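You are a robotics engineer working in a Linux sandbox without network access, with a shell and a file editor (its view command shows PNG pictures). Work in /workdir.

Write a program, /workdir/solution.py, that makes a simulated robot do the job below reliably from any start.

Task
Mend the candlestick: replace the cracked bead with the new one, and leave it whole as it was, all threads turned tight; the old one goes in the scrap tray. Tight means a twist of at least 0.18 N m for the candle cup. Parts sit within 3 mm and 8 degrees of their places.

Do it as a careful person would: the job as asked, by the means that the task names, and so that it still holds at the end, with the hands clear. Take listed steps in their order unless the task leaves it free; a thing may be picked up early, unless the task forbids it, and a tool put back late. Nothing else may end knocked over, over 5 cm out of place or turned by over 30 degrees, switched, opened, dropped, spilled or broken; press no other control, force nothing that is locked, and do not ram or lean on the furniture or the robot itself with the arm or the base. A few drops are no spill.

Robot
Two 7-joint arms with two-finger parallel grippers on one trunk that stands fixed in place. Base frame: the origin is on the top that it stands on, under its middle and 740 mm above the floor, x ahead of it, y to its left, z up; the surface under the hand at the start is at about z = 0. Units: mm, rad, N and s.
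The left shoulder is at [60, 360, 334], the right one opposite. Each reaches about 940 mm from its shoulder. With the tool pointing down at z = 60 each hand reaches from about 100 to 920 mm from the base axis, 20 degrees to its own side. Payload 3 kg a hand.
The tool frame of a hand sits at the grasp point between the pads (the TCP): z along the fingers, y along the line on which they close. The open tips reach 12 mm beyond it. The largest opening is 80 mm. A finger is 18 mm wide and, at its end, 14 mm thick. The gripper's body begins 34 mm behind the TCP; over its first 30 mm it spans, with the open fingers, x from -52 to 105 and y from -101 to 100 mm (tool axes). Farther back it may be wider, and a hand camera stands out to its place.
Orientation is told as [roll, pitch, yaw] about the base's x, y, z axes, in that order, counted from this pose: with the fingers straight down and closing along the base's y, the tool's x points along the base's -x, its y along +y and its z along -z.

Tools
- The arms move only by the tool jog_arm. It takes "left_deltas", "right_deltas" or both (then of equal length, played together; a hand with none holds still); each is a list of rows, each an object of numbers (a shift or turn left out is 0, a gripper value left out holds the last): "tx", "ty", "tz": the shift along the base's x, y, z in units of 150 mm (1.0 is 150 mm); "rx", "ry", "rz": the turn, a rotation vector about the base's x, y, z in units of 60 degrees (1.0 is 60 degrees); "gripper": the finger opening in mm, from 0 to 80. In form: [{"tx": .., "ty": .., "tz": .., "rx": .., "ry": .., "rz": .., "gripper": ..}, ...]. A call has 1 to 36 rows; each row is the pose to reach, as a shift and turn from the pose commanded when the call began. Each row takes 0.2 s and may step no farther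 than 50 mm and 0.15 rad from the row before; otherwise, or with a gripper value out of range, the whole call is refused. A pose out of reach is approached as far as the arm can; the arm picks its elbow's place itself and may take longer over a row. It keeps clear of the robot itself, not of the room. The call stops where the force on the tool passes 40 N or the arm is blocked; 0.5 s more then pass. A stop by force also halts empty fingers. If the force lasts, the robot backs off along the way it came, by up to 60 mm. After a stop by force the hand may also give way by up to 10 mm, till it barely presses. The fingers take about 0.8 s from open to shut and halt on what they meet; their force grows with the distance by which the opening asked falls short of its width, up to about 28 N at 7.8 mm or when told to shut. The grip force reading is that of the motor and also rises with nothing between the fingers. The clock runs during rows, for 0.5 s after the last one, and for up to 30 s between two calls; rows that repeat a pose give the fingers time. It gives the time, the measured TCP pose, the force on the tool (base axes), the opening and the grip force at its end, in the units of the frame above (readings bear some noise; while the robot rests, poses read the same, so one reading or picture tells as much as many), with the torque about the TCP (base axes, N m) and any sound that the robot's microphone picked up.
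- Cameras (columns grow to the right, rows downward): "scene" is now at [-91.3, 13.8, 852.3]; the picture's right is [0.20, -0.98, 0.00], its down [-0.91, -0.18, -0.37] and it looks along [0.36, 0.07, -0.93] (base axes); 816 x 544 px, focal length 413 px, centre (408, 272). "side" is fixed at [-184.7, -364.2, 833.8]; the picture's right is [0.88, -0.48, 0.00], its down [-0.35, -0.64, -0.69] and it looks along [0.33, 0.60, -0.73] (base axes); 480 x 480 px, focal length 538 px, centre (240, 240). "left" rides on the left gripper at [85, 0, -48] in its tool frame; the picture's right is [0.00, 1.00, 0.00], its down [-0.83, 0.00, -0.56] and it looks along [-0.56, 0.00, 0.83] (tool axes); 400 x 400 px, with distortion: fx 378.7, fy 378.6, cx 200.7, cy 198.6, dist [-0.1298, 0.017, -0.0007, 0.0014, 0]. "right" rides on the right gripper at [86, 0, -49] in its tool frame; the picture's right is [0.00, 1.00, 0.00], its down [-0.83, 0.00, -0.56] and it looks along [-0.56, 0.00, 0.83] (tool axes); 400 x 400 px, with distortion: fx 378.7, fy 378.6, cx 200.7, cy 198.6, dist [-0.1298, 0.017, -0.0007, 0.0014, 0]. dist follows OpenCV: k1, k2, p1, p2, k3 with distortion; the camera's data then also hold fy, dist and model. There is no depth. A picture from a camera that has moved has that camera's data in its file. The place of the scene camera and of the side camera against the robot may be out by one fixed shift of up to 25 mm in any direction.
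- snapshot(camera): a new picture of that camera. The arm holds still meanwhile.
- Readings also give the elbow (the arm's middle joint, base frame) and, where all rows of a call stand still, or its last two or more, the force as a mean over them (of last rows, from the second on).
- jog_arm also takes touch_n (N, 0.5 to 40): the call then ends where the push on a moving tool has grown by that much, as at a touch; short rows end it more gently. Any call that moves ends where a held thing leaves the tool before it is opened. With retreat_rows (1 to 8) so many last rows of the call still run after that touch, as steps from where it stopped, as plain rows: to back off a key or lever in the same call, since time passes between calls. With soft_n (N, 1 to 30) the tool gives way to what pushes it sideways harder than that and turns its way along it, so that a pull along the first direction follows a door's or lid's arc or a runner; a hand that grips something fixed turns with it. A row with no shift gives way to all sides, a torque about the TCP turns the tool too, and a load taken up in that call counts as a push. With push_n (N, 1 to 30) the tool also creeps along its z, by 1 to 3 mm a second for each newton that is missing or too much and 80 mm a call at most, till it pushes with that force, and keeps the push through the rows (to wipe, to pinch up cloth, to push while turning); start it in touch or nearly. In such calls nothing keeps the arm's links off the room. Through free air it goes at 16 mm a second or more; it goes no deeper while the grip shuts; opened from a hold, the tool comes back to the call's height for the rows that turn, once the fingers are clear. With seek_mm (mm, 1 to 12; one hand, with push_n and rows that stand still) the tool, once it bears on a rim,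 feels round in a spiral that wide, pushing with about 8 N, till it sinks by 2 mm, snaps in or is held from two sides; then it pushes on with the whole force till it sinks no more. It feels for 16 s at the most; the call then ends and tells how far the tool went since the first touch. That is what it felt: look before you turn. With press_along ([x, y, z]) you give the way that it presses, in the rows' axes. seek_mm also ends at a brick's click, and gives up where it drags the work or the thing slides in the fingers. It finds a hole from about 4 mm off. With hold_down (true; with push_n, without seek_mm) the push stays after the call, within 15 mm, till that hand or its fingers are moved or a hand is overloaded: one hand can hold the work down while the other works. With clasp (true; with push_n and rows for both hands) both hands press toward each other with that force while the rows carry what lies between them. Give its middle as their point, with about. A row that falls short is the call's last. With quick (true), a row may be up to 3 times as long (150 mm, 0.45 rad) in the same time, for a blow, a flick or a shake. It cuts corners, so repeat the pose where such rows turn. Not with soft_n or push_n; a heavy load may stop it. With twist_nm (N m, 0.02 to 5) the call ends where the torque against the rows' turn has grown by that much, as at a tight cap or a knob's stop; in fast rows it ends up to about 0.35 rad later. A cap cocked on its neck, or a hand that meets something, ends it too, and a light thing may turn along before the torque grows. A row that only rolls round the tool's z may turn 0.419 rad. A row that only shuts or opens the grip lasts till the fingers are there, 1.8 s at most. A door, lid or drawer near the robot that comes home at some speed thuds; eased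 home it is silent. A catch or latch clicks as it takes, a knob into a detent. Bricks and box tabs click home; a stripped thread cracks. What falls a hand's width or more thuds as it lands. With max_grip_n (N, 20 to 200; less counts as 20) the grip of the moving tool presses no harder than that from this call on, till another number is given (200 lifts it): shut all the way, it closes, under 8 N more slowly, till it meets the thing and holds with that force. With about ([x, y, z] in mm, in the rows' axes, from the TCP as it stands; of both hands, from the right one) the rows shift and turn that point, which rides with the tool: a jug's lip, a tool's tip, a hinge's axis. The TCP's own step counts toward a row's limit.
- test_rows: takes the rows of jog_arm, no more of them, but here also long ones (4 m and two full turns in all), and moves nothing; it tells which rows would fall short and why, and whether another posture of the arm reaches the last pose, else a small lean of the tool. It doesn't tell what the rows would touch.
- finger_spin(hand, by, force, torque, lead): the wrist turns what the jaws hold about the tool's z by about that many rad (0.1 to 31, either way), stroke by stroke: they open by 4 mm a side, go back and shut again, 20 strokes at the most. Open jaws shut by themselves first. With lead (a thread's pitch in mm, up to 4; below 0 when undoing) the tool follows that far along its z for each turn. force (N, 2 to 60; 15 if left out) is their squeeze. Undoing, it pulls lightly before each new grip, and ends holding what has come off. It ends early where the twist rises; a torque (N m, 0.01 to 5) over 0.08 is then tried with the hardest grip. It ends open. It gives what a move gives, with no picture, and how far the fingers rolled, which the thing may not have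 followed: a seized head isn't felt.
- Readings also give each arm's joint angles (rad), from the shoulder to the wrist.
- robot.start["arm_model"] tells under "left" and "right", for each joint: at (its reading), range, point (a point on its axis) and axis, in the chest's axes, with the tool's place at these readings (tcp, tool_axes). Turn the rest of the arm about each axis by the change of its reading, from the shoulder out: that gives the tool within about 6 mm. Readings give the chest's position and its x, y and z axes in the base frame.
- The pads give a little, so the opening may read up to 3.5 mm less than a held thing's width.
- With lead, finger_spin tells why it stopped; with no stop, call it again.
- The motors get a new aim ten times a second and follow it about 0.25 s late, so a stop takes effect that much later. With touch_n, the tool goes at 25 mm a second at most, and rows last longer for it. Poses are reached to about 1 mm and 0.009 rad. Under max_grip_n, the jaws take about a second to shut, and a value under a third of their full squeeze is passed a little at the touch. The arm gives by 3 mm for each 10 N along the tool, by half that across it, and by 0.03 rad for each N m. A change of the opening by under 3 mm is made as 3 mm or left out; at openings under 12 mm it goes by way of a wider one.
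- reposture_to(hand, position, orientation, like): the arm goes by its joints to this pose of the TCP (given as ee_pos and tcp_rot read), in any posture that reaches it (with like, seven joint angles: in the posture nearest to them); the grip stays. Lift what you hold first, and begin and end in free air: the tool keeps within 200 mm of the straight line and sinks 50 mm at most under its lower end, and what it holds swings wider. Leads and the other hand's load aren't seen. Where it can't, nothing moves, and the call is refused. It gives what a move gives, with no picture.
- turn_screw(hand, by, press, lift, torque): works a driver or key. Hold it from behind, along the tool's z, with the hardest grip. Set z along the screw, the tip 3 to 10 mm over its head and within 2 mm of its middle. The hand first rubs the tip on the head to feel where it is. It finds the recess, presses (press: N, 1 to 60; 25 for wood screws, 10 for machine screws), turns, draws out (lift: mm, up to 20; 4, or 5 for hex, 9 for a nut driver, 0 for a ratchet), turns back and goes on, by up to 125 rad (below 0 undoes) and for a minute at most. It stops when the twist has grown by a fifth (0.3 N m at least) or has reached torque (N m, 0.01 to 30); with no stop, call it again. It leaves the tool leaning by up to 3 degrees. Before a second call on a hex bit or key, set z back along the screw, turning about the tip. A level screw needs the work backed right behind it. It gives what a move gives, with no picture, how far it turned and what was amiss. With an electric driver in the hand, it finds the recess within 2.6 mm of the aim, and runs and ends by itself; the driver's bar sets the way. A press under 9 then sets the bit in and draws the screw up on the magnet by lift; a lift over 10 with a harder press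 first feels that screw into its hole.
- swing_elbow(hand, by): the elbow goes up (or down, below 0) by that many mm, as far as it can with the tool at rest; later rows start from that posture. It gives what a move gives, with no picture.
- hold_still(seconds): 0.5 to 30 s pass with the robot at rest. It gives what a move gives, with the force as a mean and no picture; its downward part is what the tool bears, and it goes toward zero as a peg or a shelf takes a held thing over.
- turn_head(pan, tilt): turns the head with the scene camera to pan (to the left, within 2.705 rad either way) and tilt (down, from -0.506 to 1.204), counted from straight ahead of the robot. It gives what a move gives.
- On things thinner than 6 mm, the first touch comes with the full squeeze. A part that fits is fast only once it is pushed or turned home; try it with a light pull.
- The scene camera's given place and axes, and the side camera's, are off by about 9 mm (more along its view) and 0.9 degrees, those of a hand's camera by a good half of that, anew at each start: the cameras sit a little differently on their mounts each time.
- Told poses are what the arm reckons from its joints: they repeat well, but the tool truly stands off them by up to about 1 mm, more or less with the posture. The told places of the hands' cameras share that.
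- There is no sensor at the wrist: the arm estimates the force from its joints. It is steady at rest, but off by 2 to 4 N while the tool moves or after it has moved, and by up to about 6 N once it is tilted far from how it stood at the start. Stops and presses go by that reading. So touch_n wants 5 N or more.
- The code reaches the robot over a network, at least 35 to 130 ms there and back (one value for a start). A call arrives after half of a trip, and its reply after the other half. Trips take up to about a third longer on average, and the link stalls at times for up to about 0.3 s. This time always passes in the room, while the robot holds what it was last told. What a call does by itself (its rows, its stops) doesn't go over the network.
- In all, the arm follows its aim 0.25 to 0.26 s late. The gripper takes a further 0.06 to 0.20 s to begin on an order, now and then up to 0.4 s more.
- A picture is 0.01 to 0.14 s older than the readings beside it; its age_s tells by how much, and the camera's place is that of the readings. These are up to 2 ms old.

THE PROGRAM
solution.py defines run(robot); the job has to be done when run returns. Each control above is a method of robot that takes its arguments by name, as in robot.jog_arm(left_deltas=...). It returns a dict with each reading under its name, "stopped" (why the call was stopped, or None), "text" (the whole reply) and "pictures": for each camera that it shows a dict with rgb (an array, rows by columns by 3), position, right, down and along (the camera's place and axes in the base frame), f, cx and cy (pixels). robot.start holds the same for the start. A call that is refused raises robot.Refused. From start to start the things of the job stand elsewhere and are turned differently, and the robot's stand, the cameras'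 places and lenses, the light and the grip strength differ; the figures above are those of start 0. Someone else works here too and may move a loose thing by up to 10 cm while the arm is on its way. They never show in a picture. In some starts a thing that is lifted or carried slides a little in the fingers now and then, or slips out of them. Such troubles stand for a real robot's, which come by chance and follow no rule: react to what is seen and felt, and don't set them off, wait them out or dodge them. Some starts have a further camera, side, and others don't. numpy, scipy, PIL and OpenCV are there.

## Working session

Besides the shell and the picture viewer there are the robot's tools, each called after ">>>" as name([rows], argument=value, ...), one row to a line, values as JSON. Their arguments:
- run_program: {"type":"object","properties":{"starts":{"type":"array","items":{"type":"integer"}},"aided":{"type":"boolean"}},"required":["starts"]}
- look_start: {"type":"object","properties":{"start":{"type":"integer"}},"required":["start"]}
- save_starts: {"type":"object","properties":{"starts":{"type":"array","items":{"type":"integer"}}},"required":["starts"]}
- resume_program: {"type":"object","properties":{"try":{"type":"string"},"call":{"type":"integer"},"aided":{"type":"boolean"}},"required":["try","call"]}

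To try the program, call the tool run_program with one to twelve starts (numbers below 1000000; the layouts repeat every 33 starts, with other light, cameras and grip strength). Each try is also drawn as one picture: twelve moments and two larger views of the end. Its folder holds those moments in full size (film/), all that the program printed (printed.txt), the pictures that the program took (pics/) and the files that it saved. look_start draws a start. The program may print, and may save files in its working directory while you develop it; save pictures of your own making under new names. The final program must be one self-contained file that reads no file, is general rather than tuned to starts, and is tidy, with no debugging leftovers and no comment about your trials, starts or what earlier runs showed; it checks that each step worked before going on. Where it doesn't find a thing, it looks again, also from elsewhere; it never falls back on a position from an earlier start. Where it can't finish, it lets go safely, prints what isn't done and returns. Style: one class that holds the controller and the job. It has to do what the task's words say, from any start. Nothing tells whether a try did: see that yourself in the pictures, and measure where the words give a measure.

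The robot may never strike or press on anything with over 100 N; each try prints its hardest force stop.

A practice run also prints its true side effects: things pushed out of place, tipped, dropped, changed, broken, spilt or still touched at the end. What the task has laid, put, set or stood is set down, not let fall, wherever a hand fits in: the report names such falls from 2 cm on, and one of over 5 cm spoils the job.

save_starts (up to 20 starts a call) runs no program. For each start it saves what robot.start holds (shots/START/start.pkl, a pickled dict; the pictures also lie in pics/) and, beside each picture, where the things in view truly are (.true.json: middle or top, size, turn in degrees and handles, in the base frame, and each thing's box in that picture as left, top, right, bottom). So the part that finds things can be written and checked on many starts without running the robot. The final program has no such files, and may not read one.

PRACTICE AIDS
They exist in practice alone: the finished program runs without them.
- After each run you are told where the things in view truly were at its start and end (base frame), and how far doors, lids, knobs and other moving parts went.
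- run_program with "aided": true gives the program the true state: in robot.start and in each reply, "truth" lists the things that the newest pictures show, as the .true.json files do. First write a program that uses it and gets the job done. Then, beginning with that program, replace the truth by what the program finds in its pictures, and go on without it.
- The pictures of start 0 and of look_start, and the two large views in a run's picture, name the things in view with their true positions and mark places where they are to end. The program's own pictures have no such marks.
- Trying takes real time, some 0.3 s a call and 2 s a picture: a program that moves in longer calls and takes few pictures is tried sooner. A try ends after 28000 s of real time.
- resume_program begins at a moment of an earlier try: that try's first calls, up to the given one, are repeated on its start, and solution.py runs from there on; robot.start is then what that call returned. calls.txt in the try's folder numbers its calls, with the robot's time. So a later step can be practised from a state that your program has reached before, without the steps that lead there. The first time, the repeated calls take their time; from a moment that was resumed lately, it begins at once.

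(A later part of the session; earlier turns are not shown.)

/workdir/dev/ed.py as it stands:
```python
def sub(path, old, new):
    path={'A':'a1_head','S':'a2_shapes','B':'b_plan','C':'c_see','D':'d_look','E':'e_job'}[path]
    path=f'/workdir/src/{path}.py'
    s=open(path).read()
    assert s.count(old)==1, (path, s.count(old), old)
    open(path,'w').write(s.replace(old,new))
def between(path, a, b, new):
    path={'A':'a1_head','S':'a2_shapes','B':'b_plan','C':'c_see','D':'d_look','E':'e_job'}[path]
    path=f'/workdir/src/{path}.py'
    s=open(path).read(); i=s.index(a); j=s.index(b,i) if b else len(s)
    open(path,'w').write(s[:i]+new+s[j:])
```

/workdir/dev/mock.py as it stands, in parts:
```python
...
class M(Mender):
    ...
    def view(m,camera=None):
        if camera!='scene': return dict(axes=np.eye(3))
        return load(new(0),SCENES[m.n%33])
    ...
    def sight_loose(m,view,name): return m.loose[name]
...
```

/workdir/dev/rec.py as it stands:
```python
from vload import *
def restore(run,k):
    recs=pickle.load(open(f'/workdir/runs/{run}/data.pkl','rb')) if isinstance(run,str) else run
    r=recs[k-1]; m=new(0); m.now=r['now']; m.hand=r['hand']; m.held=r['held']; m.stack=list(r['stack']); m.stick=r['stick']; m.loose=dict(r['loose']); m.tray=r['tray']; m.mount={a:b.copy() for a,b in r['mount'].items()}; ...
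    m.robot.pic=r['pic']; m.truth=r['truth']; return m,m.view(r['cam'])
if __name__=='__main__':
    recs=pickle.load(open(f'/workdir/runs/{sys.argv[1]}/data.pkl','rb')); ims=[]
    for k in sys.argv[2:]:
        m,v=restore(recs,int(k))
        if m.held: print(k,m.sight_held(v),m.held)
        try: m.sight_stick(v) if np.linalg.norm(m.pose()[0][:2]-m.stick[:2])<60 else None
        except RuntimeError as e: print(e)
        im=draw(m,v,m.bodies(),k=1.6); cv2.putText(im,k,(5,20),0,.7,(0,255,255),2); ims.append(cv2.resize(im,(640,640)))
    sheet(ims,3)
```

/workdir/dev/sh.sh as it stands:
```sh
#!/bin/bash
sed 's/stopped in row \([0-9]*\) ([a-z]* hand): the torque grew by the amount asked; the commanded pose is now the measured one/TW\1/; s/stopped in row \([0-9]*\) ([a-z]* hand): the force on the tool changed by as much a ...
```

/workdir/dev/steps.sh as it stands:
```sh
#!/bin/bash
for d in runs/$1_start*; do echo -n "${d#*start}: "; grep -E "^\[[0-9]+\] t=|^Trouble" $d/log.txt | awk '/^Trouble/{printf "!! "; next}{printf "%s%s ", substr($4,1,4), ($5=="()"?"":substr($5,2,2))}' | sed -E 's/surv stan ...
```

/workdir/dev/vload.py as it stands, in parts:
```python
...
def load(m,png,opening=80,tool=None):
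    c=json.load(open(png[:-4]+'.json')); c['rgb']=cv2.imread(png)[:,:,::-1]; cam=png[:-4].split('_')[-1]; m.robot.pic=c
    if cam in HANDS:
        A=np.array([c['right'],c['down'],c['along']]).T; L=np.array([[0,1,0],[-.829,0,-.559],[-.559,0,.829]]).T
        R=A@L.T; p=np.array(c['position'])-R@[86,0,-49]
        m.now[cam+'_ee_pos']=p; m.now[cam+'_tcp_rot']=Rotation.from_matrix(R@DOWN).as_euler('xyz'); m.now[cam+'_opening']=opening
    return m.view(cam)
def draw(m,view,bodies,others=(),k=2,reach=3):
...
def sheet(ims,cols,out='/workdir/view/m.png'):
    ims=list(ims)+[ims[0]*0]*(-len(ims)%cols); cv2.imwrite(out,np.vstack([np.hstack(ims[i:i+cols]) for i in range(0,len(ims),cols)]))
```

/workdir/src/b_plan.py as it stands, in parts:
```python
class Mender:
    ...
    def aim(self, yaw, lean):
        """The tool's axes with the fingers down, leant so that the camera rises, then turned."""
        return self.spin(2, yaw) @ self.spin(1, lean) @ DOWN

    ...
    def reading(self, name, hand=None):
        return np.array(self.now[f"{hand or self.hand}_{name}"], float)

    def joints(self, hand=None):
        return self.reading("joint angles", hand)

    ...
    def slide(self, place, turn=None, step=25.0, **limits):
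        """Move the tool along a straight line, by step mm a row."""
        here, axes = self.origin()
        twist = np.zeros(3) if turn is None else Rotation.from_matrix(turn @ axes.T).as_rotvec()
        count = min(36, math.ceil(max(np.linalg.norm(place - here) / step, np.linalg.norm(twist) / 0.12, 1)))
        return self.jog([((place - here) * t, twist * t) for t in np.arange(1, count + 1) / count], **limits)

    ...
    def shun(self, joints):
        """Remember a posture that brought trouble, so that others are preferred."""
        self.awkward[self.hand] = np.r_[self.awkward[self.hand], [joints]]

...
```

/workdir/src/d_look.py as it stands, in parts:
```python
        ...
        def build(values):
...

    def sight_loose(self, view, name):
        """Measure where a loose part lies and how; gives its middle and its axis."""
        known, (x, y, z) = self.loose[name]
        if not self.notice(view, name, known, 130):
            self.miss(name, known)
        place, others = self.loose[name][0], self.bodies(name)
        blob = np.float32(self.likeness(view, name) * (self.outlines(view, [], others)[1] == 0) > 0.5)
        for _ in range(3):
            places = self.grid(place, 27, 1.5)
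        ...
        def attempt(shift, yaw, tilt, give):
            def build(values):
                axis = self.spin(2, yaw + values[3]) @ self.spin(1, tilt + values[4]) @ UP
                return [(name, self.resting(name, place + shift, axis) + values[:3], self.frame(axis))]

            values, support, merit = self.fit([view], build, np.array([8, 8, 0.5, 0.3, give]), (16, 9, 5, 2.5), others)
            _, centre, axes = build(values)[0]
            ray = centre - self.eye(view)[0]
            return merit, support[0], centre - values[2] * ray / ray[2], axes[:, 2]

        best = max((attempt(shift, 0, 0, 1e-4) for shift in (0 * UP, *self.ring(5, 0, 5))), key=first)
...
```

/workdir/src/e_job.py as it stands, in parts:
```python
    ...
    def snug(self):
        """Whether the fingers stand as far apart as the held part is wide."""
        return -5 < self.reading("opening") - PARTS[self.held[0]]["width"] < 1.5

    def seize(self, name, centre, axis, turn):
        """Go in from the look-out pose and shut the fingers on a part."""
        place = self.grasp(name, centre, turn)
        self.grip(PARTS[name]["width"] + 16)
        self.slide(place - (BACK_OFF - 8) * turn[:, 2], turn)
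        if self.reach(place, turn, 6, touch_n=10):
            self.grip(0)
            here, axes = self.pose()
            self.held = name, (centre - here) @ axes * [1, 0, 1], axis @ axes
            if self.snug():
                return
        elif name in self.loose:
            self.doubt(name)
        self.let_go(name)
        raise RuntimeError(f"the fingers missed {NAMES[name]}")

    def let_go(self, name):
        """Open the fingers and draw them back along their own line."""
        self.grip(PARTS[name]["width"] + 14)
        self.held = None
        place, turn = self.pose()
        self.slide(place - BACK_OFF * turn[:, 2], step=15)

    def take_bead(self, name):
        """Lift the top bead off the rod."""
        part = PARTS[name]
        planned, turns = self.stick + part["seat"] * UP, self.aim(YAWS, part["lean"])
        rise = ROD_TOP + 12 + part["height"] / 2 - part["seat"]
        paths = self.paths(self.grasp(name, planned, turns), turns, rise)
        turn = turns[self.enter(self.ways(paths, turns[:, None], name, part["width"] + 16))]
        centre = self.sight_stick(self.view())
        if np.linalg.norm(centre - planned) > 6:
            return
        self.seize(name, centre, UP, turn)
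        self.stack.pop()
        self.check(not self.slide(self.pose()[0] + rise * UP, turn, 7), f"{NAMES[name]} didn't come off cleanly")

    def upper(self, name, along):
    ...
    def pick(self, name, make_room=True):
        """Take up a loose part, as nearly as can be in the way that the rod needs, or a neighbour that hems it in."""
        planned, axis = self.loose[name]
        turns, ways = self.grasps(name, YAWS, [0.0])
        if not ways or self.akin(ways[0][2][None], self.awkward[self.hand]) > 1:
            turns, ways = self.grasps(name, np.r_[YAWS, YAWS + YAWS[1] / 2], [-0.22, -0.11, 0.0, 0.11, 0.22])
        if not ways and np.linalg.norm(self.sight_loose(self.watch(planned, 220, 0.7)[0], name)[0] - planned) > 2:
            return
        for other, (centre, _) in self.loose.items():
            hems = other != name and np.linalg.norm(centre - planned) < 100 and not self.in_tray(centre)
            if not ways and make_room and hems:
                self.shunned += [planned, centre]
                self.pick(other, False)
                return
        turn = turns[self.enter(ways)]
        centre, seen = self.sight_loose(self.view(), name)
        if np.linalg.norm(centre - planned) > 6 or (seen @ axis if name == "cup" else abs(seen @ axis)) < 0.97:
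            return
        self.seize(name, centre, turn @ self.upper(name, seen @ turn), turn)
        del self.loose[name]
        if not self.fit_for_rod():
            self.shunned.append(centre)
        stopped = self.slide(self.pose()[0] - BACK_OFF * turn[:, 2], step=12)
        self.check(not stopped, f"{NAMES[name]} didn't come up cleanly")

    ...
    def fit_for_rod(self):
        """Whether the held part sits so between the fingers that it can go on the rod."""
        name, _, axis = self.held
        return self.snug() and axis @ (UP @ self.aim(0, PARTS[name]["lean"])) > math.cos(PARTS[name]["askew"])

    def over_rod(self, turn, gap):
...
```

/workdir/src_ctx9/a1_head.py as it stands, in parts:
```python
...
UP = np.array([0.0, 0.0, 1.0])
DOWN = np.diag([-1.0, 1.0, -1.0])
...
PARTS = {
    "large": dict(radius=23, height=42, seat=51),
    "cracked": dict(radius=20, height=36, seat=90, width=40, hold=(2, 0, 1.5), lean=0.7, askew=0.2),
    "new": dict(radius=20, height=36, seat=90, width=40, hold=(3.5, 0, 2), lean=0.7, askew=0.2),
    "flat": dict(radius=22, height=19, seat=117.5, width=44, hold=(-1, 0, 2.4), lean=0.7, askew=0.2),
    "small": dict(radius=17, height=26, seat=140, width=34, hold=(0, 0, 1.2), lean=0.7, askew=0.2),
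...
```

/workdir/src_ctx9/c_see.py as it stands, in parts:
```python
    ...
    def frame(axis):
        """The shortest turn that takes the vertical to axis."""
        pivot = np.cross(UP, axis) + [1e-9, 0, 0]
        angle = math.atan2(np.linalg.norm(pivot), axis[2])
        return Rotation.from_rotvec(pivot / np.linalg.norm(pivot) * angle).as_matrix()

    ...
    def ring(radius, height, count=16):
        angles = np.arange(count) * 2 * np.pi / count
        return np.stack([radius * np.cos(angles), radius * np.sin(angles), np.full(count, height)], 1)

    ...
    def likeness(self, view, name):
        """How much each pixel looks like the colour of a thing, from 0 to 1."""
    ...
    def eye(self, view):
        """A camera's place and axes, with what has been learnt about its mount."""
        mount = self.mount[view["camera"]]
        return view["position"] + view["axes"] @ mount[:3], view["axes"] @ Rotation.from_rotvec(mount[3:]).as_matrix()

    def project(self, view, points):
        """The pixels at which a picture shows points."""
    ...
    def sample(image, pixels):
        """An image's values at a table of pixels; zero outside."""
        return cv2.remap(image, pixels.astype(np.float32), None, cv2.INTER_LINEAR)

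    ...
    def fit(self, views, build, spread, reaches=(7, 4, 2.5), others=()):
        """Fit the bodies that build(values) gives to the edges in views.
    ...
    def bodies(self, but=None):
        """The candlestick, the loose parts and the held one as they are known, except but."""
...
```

```bash
cd /workdir; dev/steps.sh 044; f() { dev/sh.sh $1 250 | awk "/$2/{p=1} /$3/{p=0} p" | grep -v "^locate\|^route\|^hop\|picture\|^entered\|^fit" | sed -E 's/ M\[[^]]*\]//; s/ op ([0-9.]*) \[[^]]*\]/ op \1/; s/ foot .*//' | cut -c1-175; }; f 044_start153 'pick \(new\)' 'pick \(flat\)';  f 044_start153 'pick \(cup\)' 'tighten'; echo; f 044_start162 'pick \(new\)' 'pick \(flat\)'
```

```text
144: cali U lift park takesm park takefl park takecr scra pickne thre pickfl thre picksm thre pickcu thre T stan 
145: cali U lift park takesm park takefl park takecr scra pickne thre pickfl thre picksm thre pickcu thre T stan 
146: cali U lift park takesm park takefl park takecr scra scra pickne thre pickfl thre picksm thre pickcu thre T stan 
147: cali U lift park takesm park takefl park takecr scra scra pickne pickne thre pickfl thre picksm thre pickcu thre T stan 
148: cali U lift park takesm park takefl park takecr scra scra pickne pickne thre pickfl thre picksm thre pickcu thre T stan 
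149: cali U lift park takesm park takefl park takecr scra scra pickne thre !! searne pickne pickne park pickne thre pickfl thre picksm picksm picksm picksm picksm picksm picksm thre pickcu thre T stan 
150: cali U lift park takesm park takefl park takecr scra scra pickne thre pickfl thre picksm thre pickcu thre T stan 
151: cali U lift park takesm park takefl park takecr scra pickne thre pickfl thre picksm thre pickcu thre T stan 
152: cali U lift park takesm park takefl park takecr scra pickne thre pickfl thre picksm thre pickcu thre T stan 
153: cali U lift park takesm park takefl park takecr scra pickne thre !! thre !! thre !! thre !! thre park pickne thre pickfl thre picksm thre pickcu thre lift !! thre lift !! thre lift !! thre T stan 
159: cali U lift park takesm park takefl park takecr scra pickne thre pickfl thre picksm thre pickcu thre T stan 
162: cali U lift park takesm park takefl park takecr scra pickne thre !! thre thre !! thre !! thre !! thre park pickne thre pickfl thre picksm thre pickcu thre T stan 
[166] t=278 cpu=28 pick (new) right
loose new ([194.58,21.87,18.0],[-0.0,-0.0,1.0]) true [195,21,18] y37 t0
[172] {'touch_n': 10} p[194.5,25.3,17.6] yaw 1.57 F[0.2,-1.7,1.8] op 54.6  None 
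seized (new,[3.52,-0.0,1.59],[0.53,0.0,-0.85]) op 38.2 grip 44.7 true [194,22,18] y37 t0
[174] t=294 cpu=29 thread () right
held True (new,[3.61,0.29,0.7],[0.53,0.0,-0.85]) world [160.7,143.38,190.59] tilt 0.3 true [161,143,190] y-41 t7
stick [129.68,134.75,0.0] top [129.85,134.83,51.0] true [130,134,81] y-107 t0 [130,134,51] y-107 t0
[181] {'touch_n': 12} p[133.1,135.8,179.1] yaw 0.26 F[0.4,-0.4,2.5] op 37.4 TOUCH6
Trouble: the new bead didn't go down the rod.
[182] t=303 cpu=31 thread () right
held True (new,[4.31,0.34,0.29],[0.53,0.0,-0.85]) world [160.79,126.79,190.72] tilt 0.3 true [161,126,190] y-71 t12
stick [129.57,134.9,0.0] top [129.74,134.96,51.0] true [130,134,81] y-107 t0 [130,134,51] y-107 t0
[188] {'touch_n': 12} p[133.1,133.7,178.8] yaw -0.26 F[-0.3,0.7,3.8] op 37.4 TOUCH5
Trouble: the new bead didn't go down the rod.
[189] t=312 cpu=33 thread () right
held True (new,[4.77,0.37,0.61],[0.53,0.0,-0.85]) world [137.84,104.44,189.88] tilt 0.2 true [138,104,189] y-131 t11
stick [129.89,135.7,0.0] top [130.01,135.56,51.0] true [130,134,81] y-107 t0 [130,134,51] y-107 t0
[199] {'touch_n': 12} p[130.9,130.0,178.8] yaw -1.31 F[-1.2,-1.0,4.2] op 37.4 TOUCH6
Trouble: the new bead didn't go down the rod.
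[200] t=326 cpu=35 thread () right
held True (new,[3.93,0.42,0.13],[0.53,0.0,-0.85]) world [152.79,159.4,190.16] tilt 0.3 true [153,159,189] y-11 t11
stick [129.77,134.75,0.0] top [129.81,134.82,51.0] true [130,134,81] y-107 t0 [130,134,51] y-107 t0
[207] {'touch_n': 12} p[132.1,136.4,178.9] yaw 0.78 F[0.4,-2.7,1.9] op 37.4 TOUCH6
Trouble: the new bead didn't go down the rod.
[208] t=336 cpu=37 thread () right
held True (new,[4.08,0.44,0.95],[0.53,0.0,-0.85]) world [156.98,119.07,189.23] tilt 0.1 true [157,118,189] y-86 t12
stick [129.35,135.19,0.0] top [129.45,135.21,51.0] true [130,134,81] y-107 t0 [130,134,51] y-107 t0
[211] t=339 cpu=39 park () right
held True (new,[4.56,0.19,0.33],[0.53,0.0,-0.85]) world [177.01,-16.39,70.04] tilt 0.3 true [177,-17,69] y-86 t12
[214] {'touch_n': 14} p[157.8,-4.6,25.8] yaw -0.53 F[0.4,1.0,2.3] op 37.4  None 
[215] {'touch_n': 10} p[153.7,-1.8,18.6] yaw -0.53 F[-0.2,1.0,2.2] op 37.4  None 
[216] {'touch_n': 6} p[153.8,-1.9,18.2] yaw -0.53 F[-2.5,1.3,3.0] op 37.4 TOUCH3
loose new ([151.56,4.84,18.0],[-0.0,-0.0,1.0]) true [152,4,18] y-86 t0
[219] t=350 cpu=41 pick (new) right
loose new ([151.28,5.03,18.0],[-0.0,-0.0,1.0]) true [152,4,18] y-86 t0
[226] {'touch_n': 10} p[154.2,2.1,17.0] yaw -0.78 F[0.2,1.2,2.8] op 54.2  None 
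seized (new,[3.85,0.0,1.95],[0.65,-0.0,-0.76]) op 38.6 grip 45.7 true [152,4,18] y-86 t0
[228] t=363 cpu=42 thread () right
held True (new,[4.56,0.3,0.82],[0.65,-0.0,-0.76]) world [157.69,119.66,191.54] tilt 0.3 true [158,119,190] y-72 t1
stick [129.52,135.22,0.0] top [129.63,135.3,51.0] true [130,134,81] y-107 t0 [130,134,51] y-107 t0
[234] {'touch_n': 12} p[133.1,132.8,168.9] yaw -0.53 F[-2.8,2.5,4.3] op 38.6  None 
[235] {'touch_n': 10} p[132.9,133.0,88.9] yaw -0.53 F[-1.4,0.0,7.6] op 38.6  None 
[285] t=446 cpu=51 pick (cup) right
loose cup ([240.57,120.95,20.0],[-0.0,-0.0,1.0]) true [240,120,20] y-149 t0
[292] {'touch_n': 10} p[240.6,120.7,26.0] yaw 0.52 F[-1.1,1.7,1.9] op 44.9  None 
seized (cup,[-0.22,0.0,6.0],[-0.0,-0.0,-1.0]) op 29.6 grip 44.8 true [240,120,20] y-149 t0
[294] t=459 cpu=53 thread () right
held True (cup,[1.04,0.42,5.22],[-0.0,-0.0,-1.0]) world [130.07,165.96,193.38] tilt 0.3 true [130,166,192] y-89 t0
stick [129.79,134.86,0.0] top [129.6,135.3,140.0] true [130,134,81] y-107 t0 [130,135,140] y166 t0
[301] {'touch_n': 12} p[130.4,135.9,185.9] yaw 1.57 F[-1.2,-1.1,2.8] op 29.6 TOUCH7
[301] t=469 cpu=55 lifts_stick () right
Trouble: the candle cup didn't go down the rod.
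[304] t=471 cpu=56 thread () right
held True (cup,[1.37,0.46,4.79],[-0.0,-0.0,-1.0]) world [161.94,134.93,192.7] tilt 0.2 true [163,134,192] y-179 t0
stick [129.73,135.11,0.0] top [129.66,135.52,140.0] true [130,134,81] y-107 t0 [130,135,140] y166 t0
[310] {'touch_n': 12} p[131.0,135.1,185.8] yaw 0.01 F[-0.8,0.5,3.5] op 29.6 TOUCH7
[310] t=481 cpu=58 lifts_stick () right
Trouble: the candle cup didn't go down the rod.
[313] t=483 cpu=58 thread () right
held True (cup,[0.75,0.33,4.8],[-0.0,-0.0,-1.0]) world [146.25,162.93,192.0] tilt 0.0 true [147,163,191] y-120 t0
stick [129.79,135.18,0.0] top [129.74,135.6,140.0] true [130,134,81] y-107 t0 [130,135,140] y166 t0
[320] {'touch_n': 12} p[130.7,136.4,186.2] yaw 1.04 F[-1.0,0.1,2.9] op 29.6 TOUCH6
[320] t=493 cpu=61 lifts_stick () right
Trouble: the candle cup didn't go down the rod.
[323] t=495 cpu=61 thread () right
held True (cup,[0.84,-0.27,4.93],[-0.0,-0.0,-1.0]) world [107.87,158.43,191.66] tilt 0.3 true [108,158,191] y-45 t0
stick [130.23,135.23,0.0] top [129.77,135.63,140.0] true [130,134,81] y-107 t0 [130,135,140] y166 t0
[329] {'touch_n': 12} p[129.5,134.5,181.9] yaw 2.35 F[-1.1,-1.2,2.4] op 29.6 TOUCH7

[164] t=287 cpu=24 pick (new) right
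loose new ([11.0,-119.57,18.0],[0.0,-0.0,1.0]) true [11,-120,18] y-49 t0
[172] {'touch_n': 10} p[14.1,-120.2,17.2] yaw -0.26 F[0.1,-0.4,1.8] op 56.9  None 
seized (new,[3.08,-0.0,1.56],[0.65,0.0,-0.76]) op 38.2 grip 31.5 true [11,-119,18] y-49 t0
[174] t=306 cpu=26 thread () right
[177] reposture_to REFUSED it found no way there; nothing moved
[179] reposture_to REFUSED it found no way there; nothing moved
held True (new,[2.27,-0.14,0.4],[0.65,0.0,-0.76]) world [172.6,86.41,190.57] tilt 0.1 true [173,87,191] y-168 t9
stick [196.47,109.98,0.0] top [196.47,109.92,51.0] true [197,110,81] y-120 t0 [196,110,51] y-120 t0
[186] {'touch_n': 12} p[195.2,108.8,169.9] yaw -2.35 F[-1.2,-1.1,-0.1] op 37.4  None 
[187] {'touch_n': 10} p[194.7,108.4,164.1] yaw -2.35 F[0.0,-3.7,-2.0] op 37.4 TOUCH4
[188] {'touch_n': 10} p[195.0,108.5,163.8] yaw -2.35 F[0.0,-4.3,-0.8] op 37.4 TOUCH3
[189] {'touch_n': 10} p[195.7,108.8,163.9] yaw -2.35 F[-0.1,-4.0,0.0] op 37.4 TOUCH2
Trouble: the new bead didn't go down the rod.
[190] t=327 cpu=29 thread () right
held True (new,[1.9,0.55,0.01],[0.65,0.0,-0.76]) world [203.89,141.34,190.23] tilt 0.1 true [204,141,190] y44 t14
stick [200.8,103.33,0.0] top [200.7,103.5,51.0] true [201,104,81] y-121 t0 [200,104,51] y-121 t0
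[193] t=332 cpu=30 thread () right
held True (new,[1.46,0.31,0.04],[0.65,0.0,-0.76]) world [209.51,134.98,189.92] tilt 0.0 true [210,134,190] y44 t14
stick [200.92,103.54,0.0] top [200.82,103.81,51.0] true [201,104,81] y-121 t0 [200,104,51] y-121 t0
[198] {'touch_n': 12} p[201.5,104.7,179.2] yaw 1.31 F[0.0,1.5,1.6] op 37.1 TOUCH6
Trouble: the new bead didn't go down the rod.
[199] t=341 cpu=32 thread () right
held True (new,[2.02,-0.26,-0.36],[0.65,0.0,-0.76]) world [173.87,119.57,190.58] tilt 0.2 true [175,119,190] y119 t14
stick [200.56,103.85,0.0] top [200.32,103.96,51.0] true [201,104,81] y-121 t0 [200,104,51] y-121 t0
[205] {'touch_n': 12} p[198.3,105.3,179.4] yaw 2.62 F[0.4,0.0,1.6] op 37.1 TOUCH5
Trouble: the new bead didn't go down the rod.
[206] t=350 cpu=33 thread () right
held True (new,[1.89,-0.2,0.16],[0.65,0.0,-0.76]) world [169.24,103.8,189.91] tilt 0.3 true [170,104,189] y150 t14
stick [200.64,104.09,0.0] top [200.5,104.16,51.0] true [201,104,81] y-121 t0 [200,104,51] y-121 t0
[213] {'touch_n': 12} p[199.5,103.8,179.4] yaw 3.14 F[1.2,-1.1,0.7] op 37.1 TOUCH5
Trouble: the new bead didn't go down the rod.
[214] t=361 cpu=35 thread () right
held True (new,[1.81,-0.02,-0.22],[0.65,0.0,-0.76]) world [169.3,112.71,190.44] tilt 0.1 true [170,112,190] y135 t14
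stick [200.38,104.11,0.0] top [200.3,104.19,51.0] true [201,104,81] y-121 t0 [200,104,51] y-121 t0
[218] t=365 cpu=37 park () right
held True (new,[2.09,-0.3,0.32],[0.65,0.0,-0.76]) world [370.63,297.02,63.41] tilt 0.3 true [372,297,63] y-150 t15
[224] {'touch_n': 14} p[386.5,322.8,25.7] yaw -2.09 F[-0.7,-3.8,-0.9] op 37.4  None 
[225] {'touch_n': 10} p[388.9,328.2,20.5] yaw -2.09 F[-1.6,-4.1,0.0] op 37.4  None 
[226] {'touch_n': 6} p[389.2,328.1,18.4] yaw -2.09 F[-1.8,-4.4,4.2] op 37.4  None 
loose new ([394.51,326.32,18.0],[-0.0,-0.0,1.0]) true [395,326,18] y-150 t0
[229] t=386 cpu=40 pick (new) right
loose new ([394.2,326.05,18.0],[-0.0,-0.0,1.0]) true [395,326,18] y-150 t0
[236] {'touch_n': 10} p[391.3,323.5,17.9] yaw -2.36 F[-0.3,-3.9,-0.4] op 54.4  None 
seized (new,[3.45,0.0,1.87],[0.52,0.0,-0.85]) op 38.2 grip 31.6 true [395,326,18] y-150 t0
[238] t=404 cpu=41 thread () right
[239] reposture_to REFUSED it found no way there; nothing moved
held True (new,[2.7,0.22,1.18],[0.52,0.0,-0.85]) world [191.35,135.82,190.51] tilt 0.2 true [192,135,190] y90 t0
stick [200.81,103.28,0.0] top [200.6,103.55,51.0] true [201,104,81] y-121 t0 [200,104,51] y-121 t0
[247] {'touch_n': 12} p[200.2,106.3,170.8] yaw 1.84 F[-0.1,0.8,1.6] op 38.2  None 
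[248] {'touch_n': 10} p[200.2,106.6,90.3] yaw 1.84 F[-2.1,-1.2,3.4] op 38.2  None 
```

```bash
cd /workdir; f() { dev/sh.sh $1 250 | awk "/$2/{p=1} /$3/{p=0} p" | grep -v "^route\|^hop\|^entered\|^fit" | sed -E 's/ M\[[^]]*\]//; s/ op ([0-9.]*) \[[^]]*\]/ op \1/; s/ foot .*//' | cut -c1-175; }; f 044_start149 'pick \(small\)' 'thread'; cd dev; cat > t49.py <<'E'
from vload import *
import re
TRUE = {"new": "bead", "cracked": "cracked bead", "flat": "flat bead", "small": "small bead", "cup": "candle cup"}
out=[]
for d in sorted(glob.glob('/workdir/runs/0[234]*/data.pkl')):
    run=d.split('/')[-2]
    if int(run[:3])<26: continue
    try: recs=pickle.load(open(d,'rb')); log=open(d[:-8]+'log.txt').read().split('\n')
    except Exception: continue
    op=None; k=None; step=None; n=0
    for i,l in enumerate(log):
        if l.startswith('   seized'): op=float(l.split(' op ')[1].split()[0]); n=0
        if '] picture' in l: k=int(l.split('picture')[1].split()[0])
        if re.match(r'\[\d+\] t=',l): step=l.split()[3]
        if l.startswith('   held') and '(old)' not in l and 'true [' in l and op and recs[k-1]['held']:
            r=recs[k-1]; name=r['held'][0]; t=r['truth'][TRUE[name]]
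            rest=[]
            for x in log[i+1:]:
                if re.match(r'\[\d+\] t=',x) and 'lifts' not in x: break
                rest.append(x)
            r.update(run=run,k=k,op0=op,op=r['now'][r['hand']+'_opening'],step=step,n=n,tilt=t.get('tilt') or 0,miss=any('Trouble' in x and 'rod' in x for x in rest),tried=any('touch_n' in x for x in rest)); n+=1
            out.append(r)
pickle.dump(out,open('/tmp/held2.pkl','wb'))
for name in TRUE:
    A=[r for r in out if r['held'][0]==name and r['n']==0]
    T=[r for r in A if r['step']=='thread' and r['tried']]
    print(name,len(A),'first threadings',len(T),'missed',[(r['run'],r['tilt'],round(r['op']-r['op0'],1)) for r in T if r['miss']])
    def prior_tilt(r):
        R=Rotation.from_euler('xyz',r['now'][r['hand']+'_tcp_rot']).as_matrix()@DOWN; return math.degrees(math.acos(min(1,(R@r['held'][2])[2])))
    for r in A: r['dt']=abs(min(r['tilt'],180-r['tilt'])-prior_tilt(r))
    print('   level: opening change pct',np.percentile([r['op']-r['op0'] for r in A if r['dt']<4],[0,2,5,10,50,95,100]).round(1),' tilted:',[(round(r['dt']),round(r['op']-r['op0'],1)) for r in A if r['dt']>=4])
E
python3 t49.py
```

```text
[236] t=391 cpu=50 pick (small) right
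[239] picture 40 right
locate small ([269.24,-0.57,13.0],0.00,0.94) true [270,0,13] y52 t0
loose small ([269.57,-0.67,16.32],[-0.57,0.27,0.78]) true [270,0,13] y52 t0
[239] t=396 cpu=55 pick (small) right
[243] picture 41 right
locate small ([272.33,-2.4,13.0],0.00,0.95) true [270,0,13] y52 t0
loose small ([270.75,-0.85,13.0],[-0.0,-0.0,1.0]) true [270,0,13] y52 t0
[243] t=407 cpu=61 pick (small) right
[247] picture 42 right
locate small ([268.95,-0.49,13.0],0.00,0.94) true [270,0,13] y52 t0
loose small ([269.77,-0.56,16.24],[-0.3,0.49,0.82]) true [270,0,13] y52 t0
[247] t=418 cpu=67 pick (small) right
[250] picture 43 right
locate small ([271.8,-2.53,13.0],0.00,0.97) true [270,0,13] y52 t0
loose small ([270.3,-0.78,13.0],[0.0,-0.0,1.0]) true [270,0,13] y52 t0
[250] t=428 cpu=73 pick (small) right
[254] picture 44 right
locate small ([268.89,-0.52,13.0],0.00,0.94) true [270,0,13] y52 t0
loose small ([269.66,-0.67,16.28],[-0.5,0.33,0.8]) true [270,0,13] y52 t0
[254] t=439 cpu=80 pick (small) right
[257] picture 45 right
locate small ([272.91,-2.48,13.0],0.00,0.96) true [270,0,13] y52 t0
loose small ([270.72,-0.69,13.0],[-0.0,-0.0,1.0]) true [270,0,13] y52 t0
[257] t=450 cpu=86 pick (small) right
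[260] picture 46 right
locate small ([269.45,-0.46,13.0],0.00,0.95) true [270,0,13] y52 t0
loose small ([269.84,-0.43,13.0],[0.0,-0.0,1.0]) true [270,0,13] y52 t0
[263] {'touch_n': 10} p[268.9,0.8,16.8] yaw 2.64 F[-0.5,-4.0,-1.1] op 50.4  None 
seized (small,[-1.4,0.0,3.66],[0.64,0.0,-0.77]) op 32.3 grip 31.2 true [270,0,13] y52 t0
new 104 first threadings 86 missed [('026_start16', 0, 0.0), ('026_start18', 25, 0.0), ('026_start8', 0, 0.0), ('034_start117', 2, -0.5), ('044_start153', 7, -0.4), ('044_start162', 9, -0.4)]
   level: opening change pct [-0.5 -0.3 -0.2 -0.1  0.   0.   0. ]  tilted: [(25, 0.0), (13, 0.0), (7, -0.4), (9, -0.4)]
cracked 89 first threadings 0 missed []
   level: opening change pct [-0.9 -0.3 -0.3 -0.1  0.   0.   0. ]  tilted: [(12, -1.0), (44, 0.4), (8, -0.1), (15, -0.9)]
flat 182 first threadings 83 missed [('026_start19', 0, 0.0), ('026_start19', 0, 0.0), ('026_start7', 1, 0.0)]
   level: opening change pct [-0.6 -0.4 -0.4 -0.2  0.   0.   0. ]  tilted: [(7, -0.4), (12, -1.1), (9, -0.5), (5, -0.6), (8, 0.0)]
small 178 first threadings 81 missed [('026_start14', 0, 0.0), ('026_start22', 2, -0.2), ('026_start25', 1, 0.0), ('026_start9', 0, 0.0), ('034_start114', 0, 0.0), ('035_start55', 47, 0.0), ('043_start140', 0, 0.0)]
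   level: opening change pct [-0.4 -0.3 -0.2  0.   0.   0.   0. ]  tilted: [(11, -0.5), (9, -0.5), (5, 0.0), (9, -0.4), (10, -0.3), (7, 0.0), (47, 0.0), (9, -0.6), (27, 0.0), (8, -0.3), (14, -0.7), (6, 0.0)]
cup 207 first threadings 80 missed [('026_start16', 1, 0.0), ('026_start19', 0, 0.0), ('026_start2', 0, 0.0), ('026_start2', 0, 0.0), ('026_start7', 0, 0.0), ('034_start25', 1, 0.0), ('037_start123', 0, 0.0), ('044_start153', 0, 0.0)]
   level: opening change pct [-0.3 -0.   0.   0.   0.   0.   0.2]  tilted: [(32, 0.0), (40, 0.0), (29, 0.0), (23, 0.0), (17, 0.0), (28, 0.0), (32, 0.0), (20, 0.0), (7, -0.4), (36, 0.0), (34, 0.0), (46, -0.3), (28, 0.0), (28, 0.0), (46, 0.0)]
```

```bash
cd /workdir/dev; cat > t50.py <<'E'
from rec import *
recs=pickle.load(open(f'/workdir/runs/{sys.argv[1]}/data.pkl','rb')); name=sys.argv[2]; ims=[]
for k in map(int,sys.argv[3:]):
    m,v=restore(recs,k); fit=m.fit; L=[]
    def spy(*a,**kw):
        r=fit(*a,**kw); L.append((round(r[2],1),round(r[1][0],2),a[2][4]>1e-3)); return r
    m.fit=spy; c,a=m.sight_loose(v,name); print(k,c.round(1),a.round(2),max(x for x in L if not x[2]),max([x for x in L if x[2]],default=None))
    for b in ((name,c,m.frame(a)),(name,np.array([*c[:2],PARTS[name]['height']/2]),np.eye(3))):
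        im=draw(m,v,[b],m.bodies(name),k=3); u,w=(m.project(v,c)*3).astype(int); ims.append(cv2.getRectSubPix(im,(400,400),(int(u),int(w))))
sheet(ims,4)
E
python3 t50.py 044_start149 small 40 42 44 46
```

```text
40 [269.6  -0.7  16.3] [-0.57  0.27  0.78] (np.float64(30.4), np.float64(0.76), np.False_) (np.float64(37.4), np.float64(0.85), np.True_)
42 [269.8  -0.6  16.2] [-0.3   0.49  0.82] (np.float64(30.4), np.float64(0.76), np.False_) (np.float64(36.4), np.float64(0.83), np.True_)
44 [269.7  -0.7  16.3] [-0.5   0.33  0.8 ] (np.float64(31.4), np.float64(0.77), np.False_) (np.float64(38.0), np.float64(0.85), np.True_)
46 [269.8  -0.4  13. ] [ 0. -0.  1.] (np.float64(31.4), np.float64(0.77), np.False_) (np.float64(36.0), np.float64(0.82), np.True_)
```

View /workdir/view/m.png

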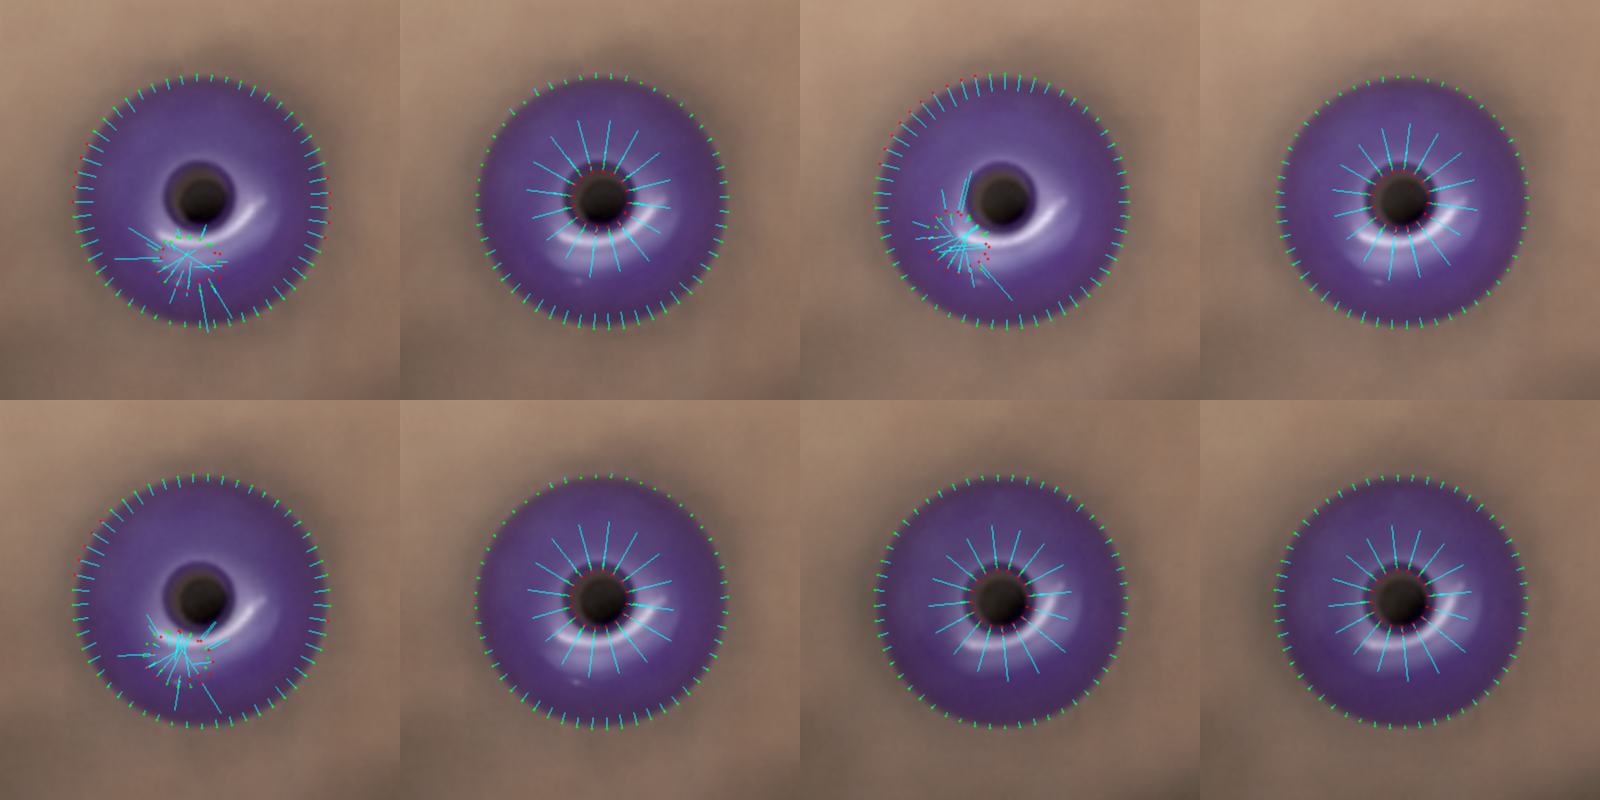

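```bash
cd /workdir/dev; cat > loose.py <<'E'
from rec import *
TRUE = {"new": "bead", "cracked": "cracked bead", "flat": "flat bead", "small": "small bead", "cup": "candle cup"}
def collect():
    out=[]
    for d in sorted(glob.glob('/workdir/runs/0[234]*/data.pkl')):
        run=d.split('/')[-2]
        if int(run[:3])<27: continue
        try: recs=pickle.load(open(d,'rb')); log=open(d[:-8]+'log.txt').read().split('\n')
        except Exception: continue
        for l in log:
            if '] picture' in l: k=int(l.split('picture')[1].split()[0])
            if l.startswith('   loose') and '(old)' not in l and 'true [' in l and l.split()[1]!='cup' and l.split()[1] in recs[k-1]['loose']:
                r=dict(recs[k-1],run=run,k=k,name=l.split()[1]); t=r['truth'][TRUE[r['name']]].get('tilt') or 0; r['tilt']=min(t,180-t); out.append(r)
    pickle.dump(out,open('/tmp/loose.pkl','wb')); print(len(out),sum(r['tilt']>8 for r in out))
def job(i):
    r=R[i]; m,v=restore([r],1); name=r['name']; fit=m.fit; L=[]
    def spy(views,build,*a,**kw):
        res=fit(views,build,*a,**kw); _,c,ax=build(res[0])[0]; axis=ax[:,2]; sight=m.eye(v)[0]-c; sight/=np.linalg.norm(sight); axis=axis*np.sign(axis@sight)
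        end=c+axis*PARTS[name]['height']/2; F=m.frame(axis)
        light=[m.sample(v['light'],m.project(v,end+m.ring(rr,h)@F.T)[None])[0] for rr,h in ((2,0),(7,-1))]
        like=m.sample(m.likeness(v,name),m.project(v,end+m.ring(2,0)@F.T)[None]).mean()
        L.append((res[2],res[1][0],a[0][4]>1e-3,abs(axis[2]),axis@sight,np.median(light[0])/np.median(light[1]),like)); return res
    m.fit=spy; known=m.loose[name][1][2]
    try: c,a=m.sight_loose(v,name)
    except RuntimeError: a=None
    return dict(name=name,tilt=r['tilt'],known=known,L=L,got=None if a is None else math.degrees(math.acos(min(1,abs(a[2])))),run=r['run'],k=r['k'])
if __name__=='__main__':
    if sys.argv[1]=='collect': collect(); raise SystemExit
    R=pickle.load(open('/tmp/loose.pkl','rb'))
    from multiprocessing import Pool
    t0=time.time(); A=Pool(2).map(job,range(len(R)),8); pickle.dump(A,open(f'/tmp/loose_{sys.argv[1]}.pkl','wb'))
    print(time.time()-t0,'wrong',[(a['run'],a['k'],a['name'],a['tilt'],a['got'] and round(a['got'])) for a in A if a['got'] is None or abs(a['got']-a['tilt'])>12])
E
python3 loose.py collect; OMP_NUM_THREADS=1 timeout 560 python3 loose.py 0; python3 - <<'E'
import pickle,numpy as np
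A=pickle.load(open('/tmp/loose_0.pkl','rb'))
for n in ('new','cracked','flat','small'):
    U=[max(x for x in a['L'] if not x[2]) for a in A if a['name']==n and a['tilt']<4 and a['L']]
    T=[max(x for x in a['L'] if not x[2]) for a in A if a['name']==n and a['tilt']>12 and a['L']]
    print(n,len(U),'support',np.percentile([u[1] for u in U],[0,2,10,50]).round(2),'bore light',np.percentile([u[5] for u in U],[0,50,90,98,100]).round(2),'like',np.percentile([u[6] for u in U],[50,90,98,100]).round(2))
    print('   tilted: upright fit (support, light, like)',[(round(float(t[1]),2),round(float(t[5]),2),round(float(t[6]),2)) for t in T][:22])
E
```

```text
643 92
485.84989070892334 wrong [('029_start39', 28, 'cracked', 43, 18), ('029_start39', 29, 'cracked', 43, 19), ('029_start39', 33, 'cracked', 43, 70), ('029_start43', 65, 'small', 47, 14), ('029_start43', 71, 'small', 47, 72), ('029_start43', 78, 'small', 47, 71), ('029_start43', 79, 'small', 47, 70), ('029_start43', 85, 'small', 47, 66), ('033_start39', 26, 'cracked', 74, 51), ('033_start39', 27, 'cracked', 74, 47), ('033_start39', 32, 'cracked', 74, 46), ('033_start39', 34, 'cracked', 74, 48), ('033_start39', 37, 'cracked', 74, 88), ('033_start39', 38, 'cracked', 74, 47), ('033_start39', 39, 'cracked', 74, 36), ('033_start39', 40, 'cracked', 74, 48), ('033_start39', 41, 'cracked', 74, 53), ('033_start39', 42, 'cracked', 74, 40), ('033_start39', 45, 'cracked', 74, 55), ('033_start39', 46, 'cracked', 74, 47), ('033_start39', 47, 'cracked', 74, 87), ('033_start39', 53, 'cracked', 74, 47), ('033_start39', 54, 'cracked', 74, 49), ('033_start39', 55, 'cracked', 74, 49), ('033_start39', 56, 'cracked', 74, 38), ('033_start39', 60, 'cracked', 74, 47), ('033_start39', 61, 'cracked', 74, 47), ('033_start39', 63, 'cracked', 74, 48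), ('033_start39', 64, 'cracked', 74, 39), ('033_start39', 65, 'cracked', 74, 50), ('033_start39', 66, 'cracked', 74, 49), ('033_start39', 67, 'cracked', 74, 15), ('033_start39', 68, 'cracked', 74, 60), ('033_start39', 69, 'cracked', 74, 48), ('033_start39', 70, 'cracked', 74, 47), ('033_start39', 71, 'cracked', 74, 51), ('033_start39', 74, 'cracked', 74, 90), ('033_start39', 75, 'cracked', 74, 46), ('033_start39', 77, 'cracked', 74, 46), ('035_start52', 42, 'cracked', 0, 61), ('035_start55', 38, 'small', 47, 0.0), ('035_start55', 46, 'small', 48, 75), ('037_start123', 26, 'cracked', 0, 49), ('037_start123', 33, 'small', 0, 39), ('037_start123', 35, 'small', 0, 37), ('037_start123', 36, 'small', 0, 37), ('043_start123', 19, 'small', 0, 34), ('043_start123', 26, 'cracked', 0, 58), ('043_start141', 25, 'cracked', 0, 63), ('044_start149', 40, 'small', 0, 39), ('044_start149', 42, 'small', 0, 35), ('044_start149', 44, 'small', 0, 37)]
new 123 support [0.83 0.83 0.84 0.88] bore light [0.09 0.25 0.32 0.38 0.39] like [0.01 0.79 0.92 0.96]
   tilted: upright fit (support, light, like) [(0.78, 1.19, 0.82), (0.81, 1.18, 0.86)]
cracked 76 support [0.74 0.76 0.79 0.85] bore light [0.08 0.18 0.24 0.27 0.28] like [0.04 0.29 0.85 0.94]
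   tilted: upright fit (support, light, like) [(0.64, 0.93, 0.93), (0.59, 1.09, 0.26), (0.72, 1.01, 0.36), (0.7, 1.03, 0.38), (0.74, 0.94, 0.96), (0.45, 1.04, 0.6), (0.55, 1.11, 0.49), (0.5, 1.19, 0.63), (0.6, 0.98, 0.94), (0.58, 1.14, 0.59), (0.53, 1.23, 0.68), (0.59, 1.29, 0.82), (0.57, 1.1, 0.92), (0.6, 1.2, 0.62), (0.51, 1.11, 0.6), (0.46, 1.01, 0.67), (0.56, 1.19, 0.61), (0.59, 1.2, 0.71), (0.62, 1.0, 0.94), (0.62, 0.99, 0.94), (0.52, 1.27, 0.49), (0.58, 1.18, 0.66)]
flat 189 support [0.83 0.84 0.84 0.85] bore light [0.04 0.15 0.26 0.28 0.93] like [0.03 0.16 0.47 0.58]
   tilted: upright fit (support, light, like) []
small 163 support [0.76 0.77 0.81 0.85] bore light [0.09 0.27 0.37 0.43 0.52] like [0.   0.01 0.81 0.98]
   tilted: upright fit (support, light, like) [(0.7, 1.12, 0.86), (0.63, 1.45, 0.76), (0.62, 1.72, 0.69), (0.63, 1.73, 0.73), (0.56, 1.66, 0.62), (0.63, 1.72, 0.65), (0.57, 1.67, 0.66), (0.6, 1.69, 0.66), (0.65, 1.86, 0.52), (0.58, 1.67, 0.7), (0.6, 1.63, 0.69), (0.61, 1.77, 0.63), (0.69, 1.75, 0.65), (0.64, 1.76, 0.62), (0.6, 1.84, 0.54), (0.73, 1.41, 0.75), (0.6, 1.73, 0.59), (0.62, 1.7, 0.6), (0.75, 1.29, 0.73), (0.62, 1.86, 0.53), (0.68, 1.7, 0.55), (0.67, 1.9, 0.57)]
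```

```bash
cd /workdir; python3 - <<'E'
import sys; sys.path.insert(0,'dev')
from ed import *
sub('D','''    def sight_loose(self, view, name):''','''    def bore_shade(self, view, name, middle, axis):
        """How much darker than the bead around it the bore's nearer opening looks; zero where it can't be seen."""
        sight = self.eye(view)[0] - middle
        if name == "cup" or abs(axis @ sight) < 0.4 * np.linalg.norm(sight):
            return 0
        end = PARTS[name]["height"] / 2 * np.sign(axis @ sight)
        rings = np.stack([self.ring(2, end), self.ring(7, end)]) @ self.frame(axis).T
        bore, around = self.sample(view["light"], self.project(view, middle + rings))
        return np.clip(1 - np.median(bore) / np.median(around), 0, 0.6) if around.all() else 0

    def sight_loose(self, view, name):''')
sub('D','''            ray = centre - self.eye(view)[0]
''','''            ray = centre - self.eye(view)[0]
            merit += 25 * self.bore_shade(view, name, centre, axes[:, 2])
''')
sub('E','''        if np.linalg.norm(centre - planned) > 6 or (seen @ axis if name == "cup" else abs(seen @ axis)) < 0.97:
            return
''','''        if np.linalg.norm(centre - planned) > 6:
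            return
        if (seen @ axis if name == "cup" else abs(seen @ axis)) < 0.97:
            self.shun(self.joints())
            return
''')
sub('E','''            self.held = name, (centre - here) @ axes * [1, 0, 1], axis @ axes
''','''            self.held = name, (centre - here) @ axes * [1, 0, 1], axis @ axes
            self.gauged = self.reading("opening")
''')
sub('E','''        """Whether the held part sits so between the fingers that it can go on the rod."""
        name, _, axis = self.held
        return self.snug() and axis @ (UP @ self.aim(0, PARTS[name]["lean"])) > math.cos(PARTS[name]["askew"])
''','''        """Whether the held part sits so that it can go on the rod; fingers that have closed further tell of a slide."""
        name, _, axis = self.held
        firm = self.snug() and self.reading("opening") > self.gauged - 0.35
        return firm and axis @ (UP @ self.aim(0, PARTS[name]["lean"])) > math.cos(PARTS[name]["askew"])
''')
sub('B','''        self.held = None
        self.lost = []''','''        self.held = None
        self.gauged = 0.0
        self.lost = []''')
E
cd dev; OMP_NUM_THREADS=1 timeout 578 python3 loose.py 1 | sed "s/('033_start39', [0-9]*, 'cracked', 74, /(c74:/g"
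```

```text
480.75401163101196 wrong [('029_start39', 29, 'cracked', 43, 19), ('029_start39', 33, 'cracked', 43, 70), (c74:39), (c74:38), (c74:27), (c74:25), (c74:48), (c74:88), (c74:47), (c74:27), (c74:48), (c74:53), (c74:40), (c74:55), (c74:47), (c74:87), (c74:47), (c74:49), (c74:49), (c74:38), (c74:15), (c74:47), (c74:47), (c74:48), (c74:39), (c74:50), (c74:49), (c74:27), (c74:60), (c74:48), (c74:28), (c74:41), (c74:17), (c74:39), (c74:36), (c74:46), ('035_start55', 38, 'small', 47, 0.0)]
```

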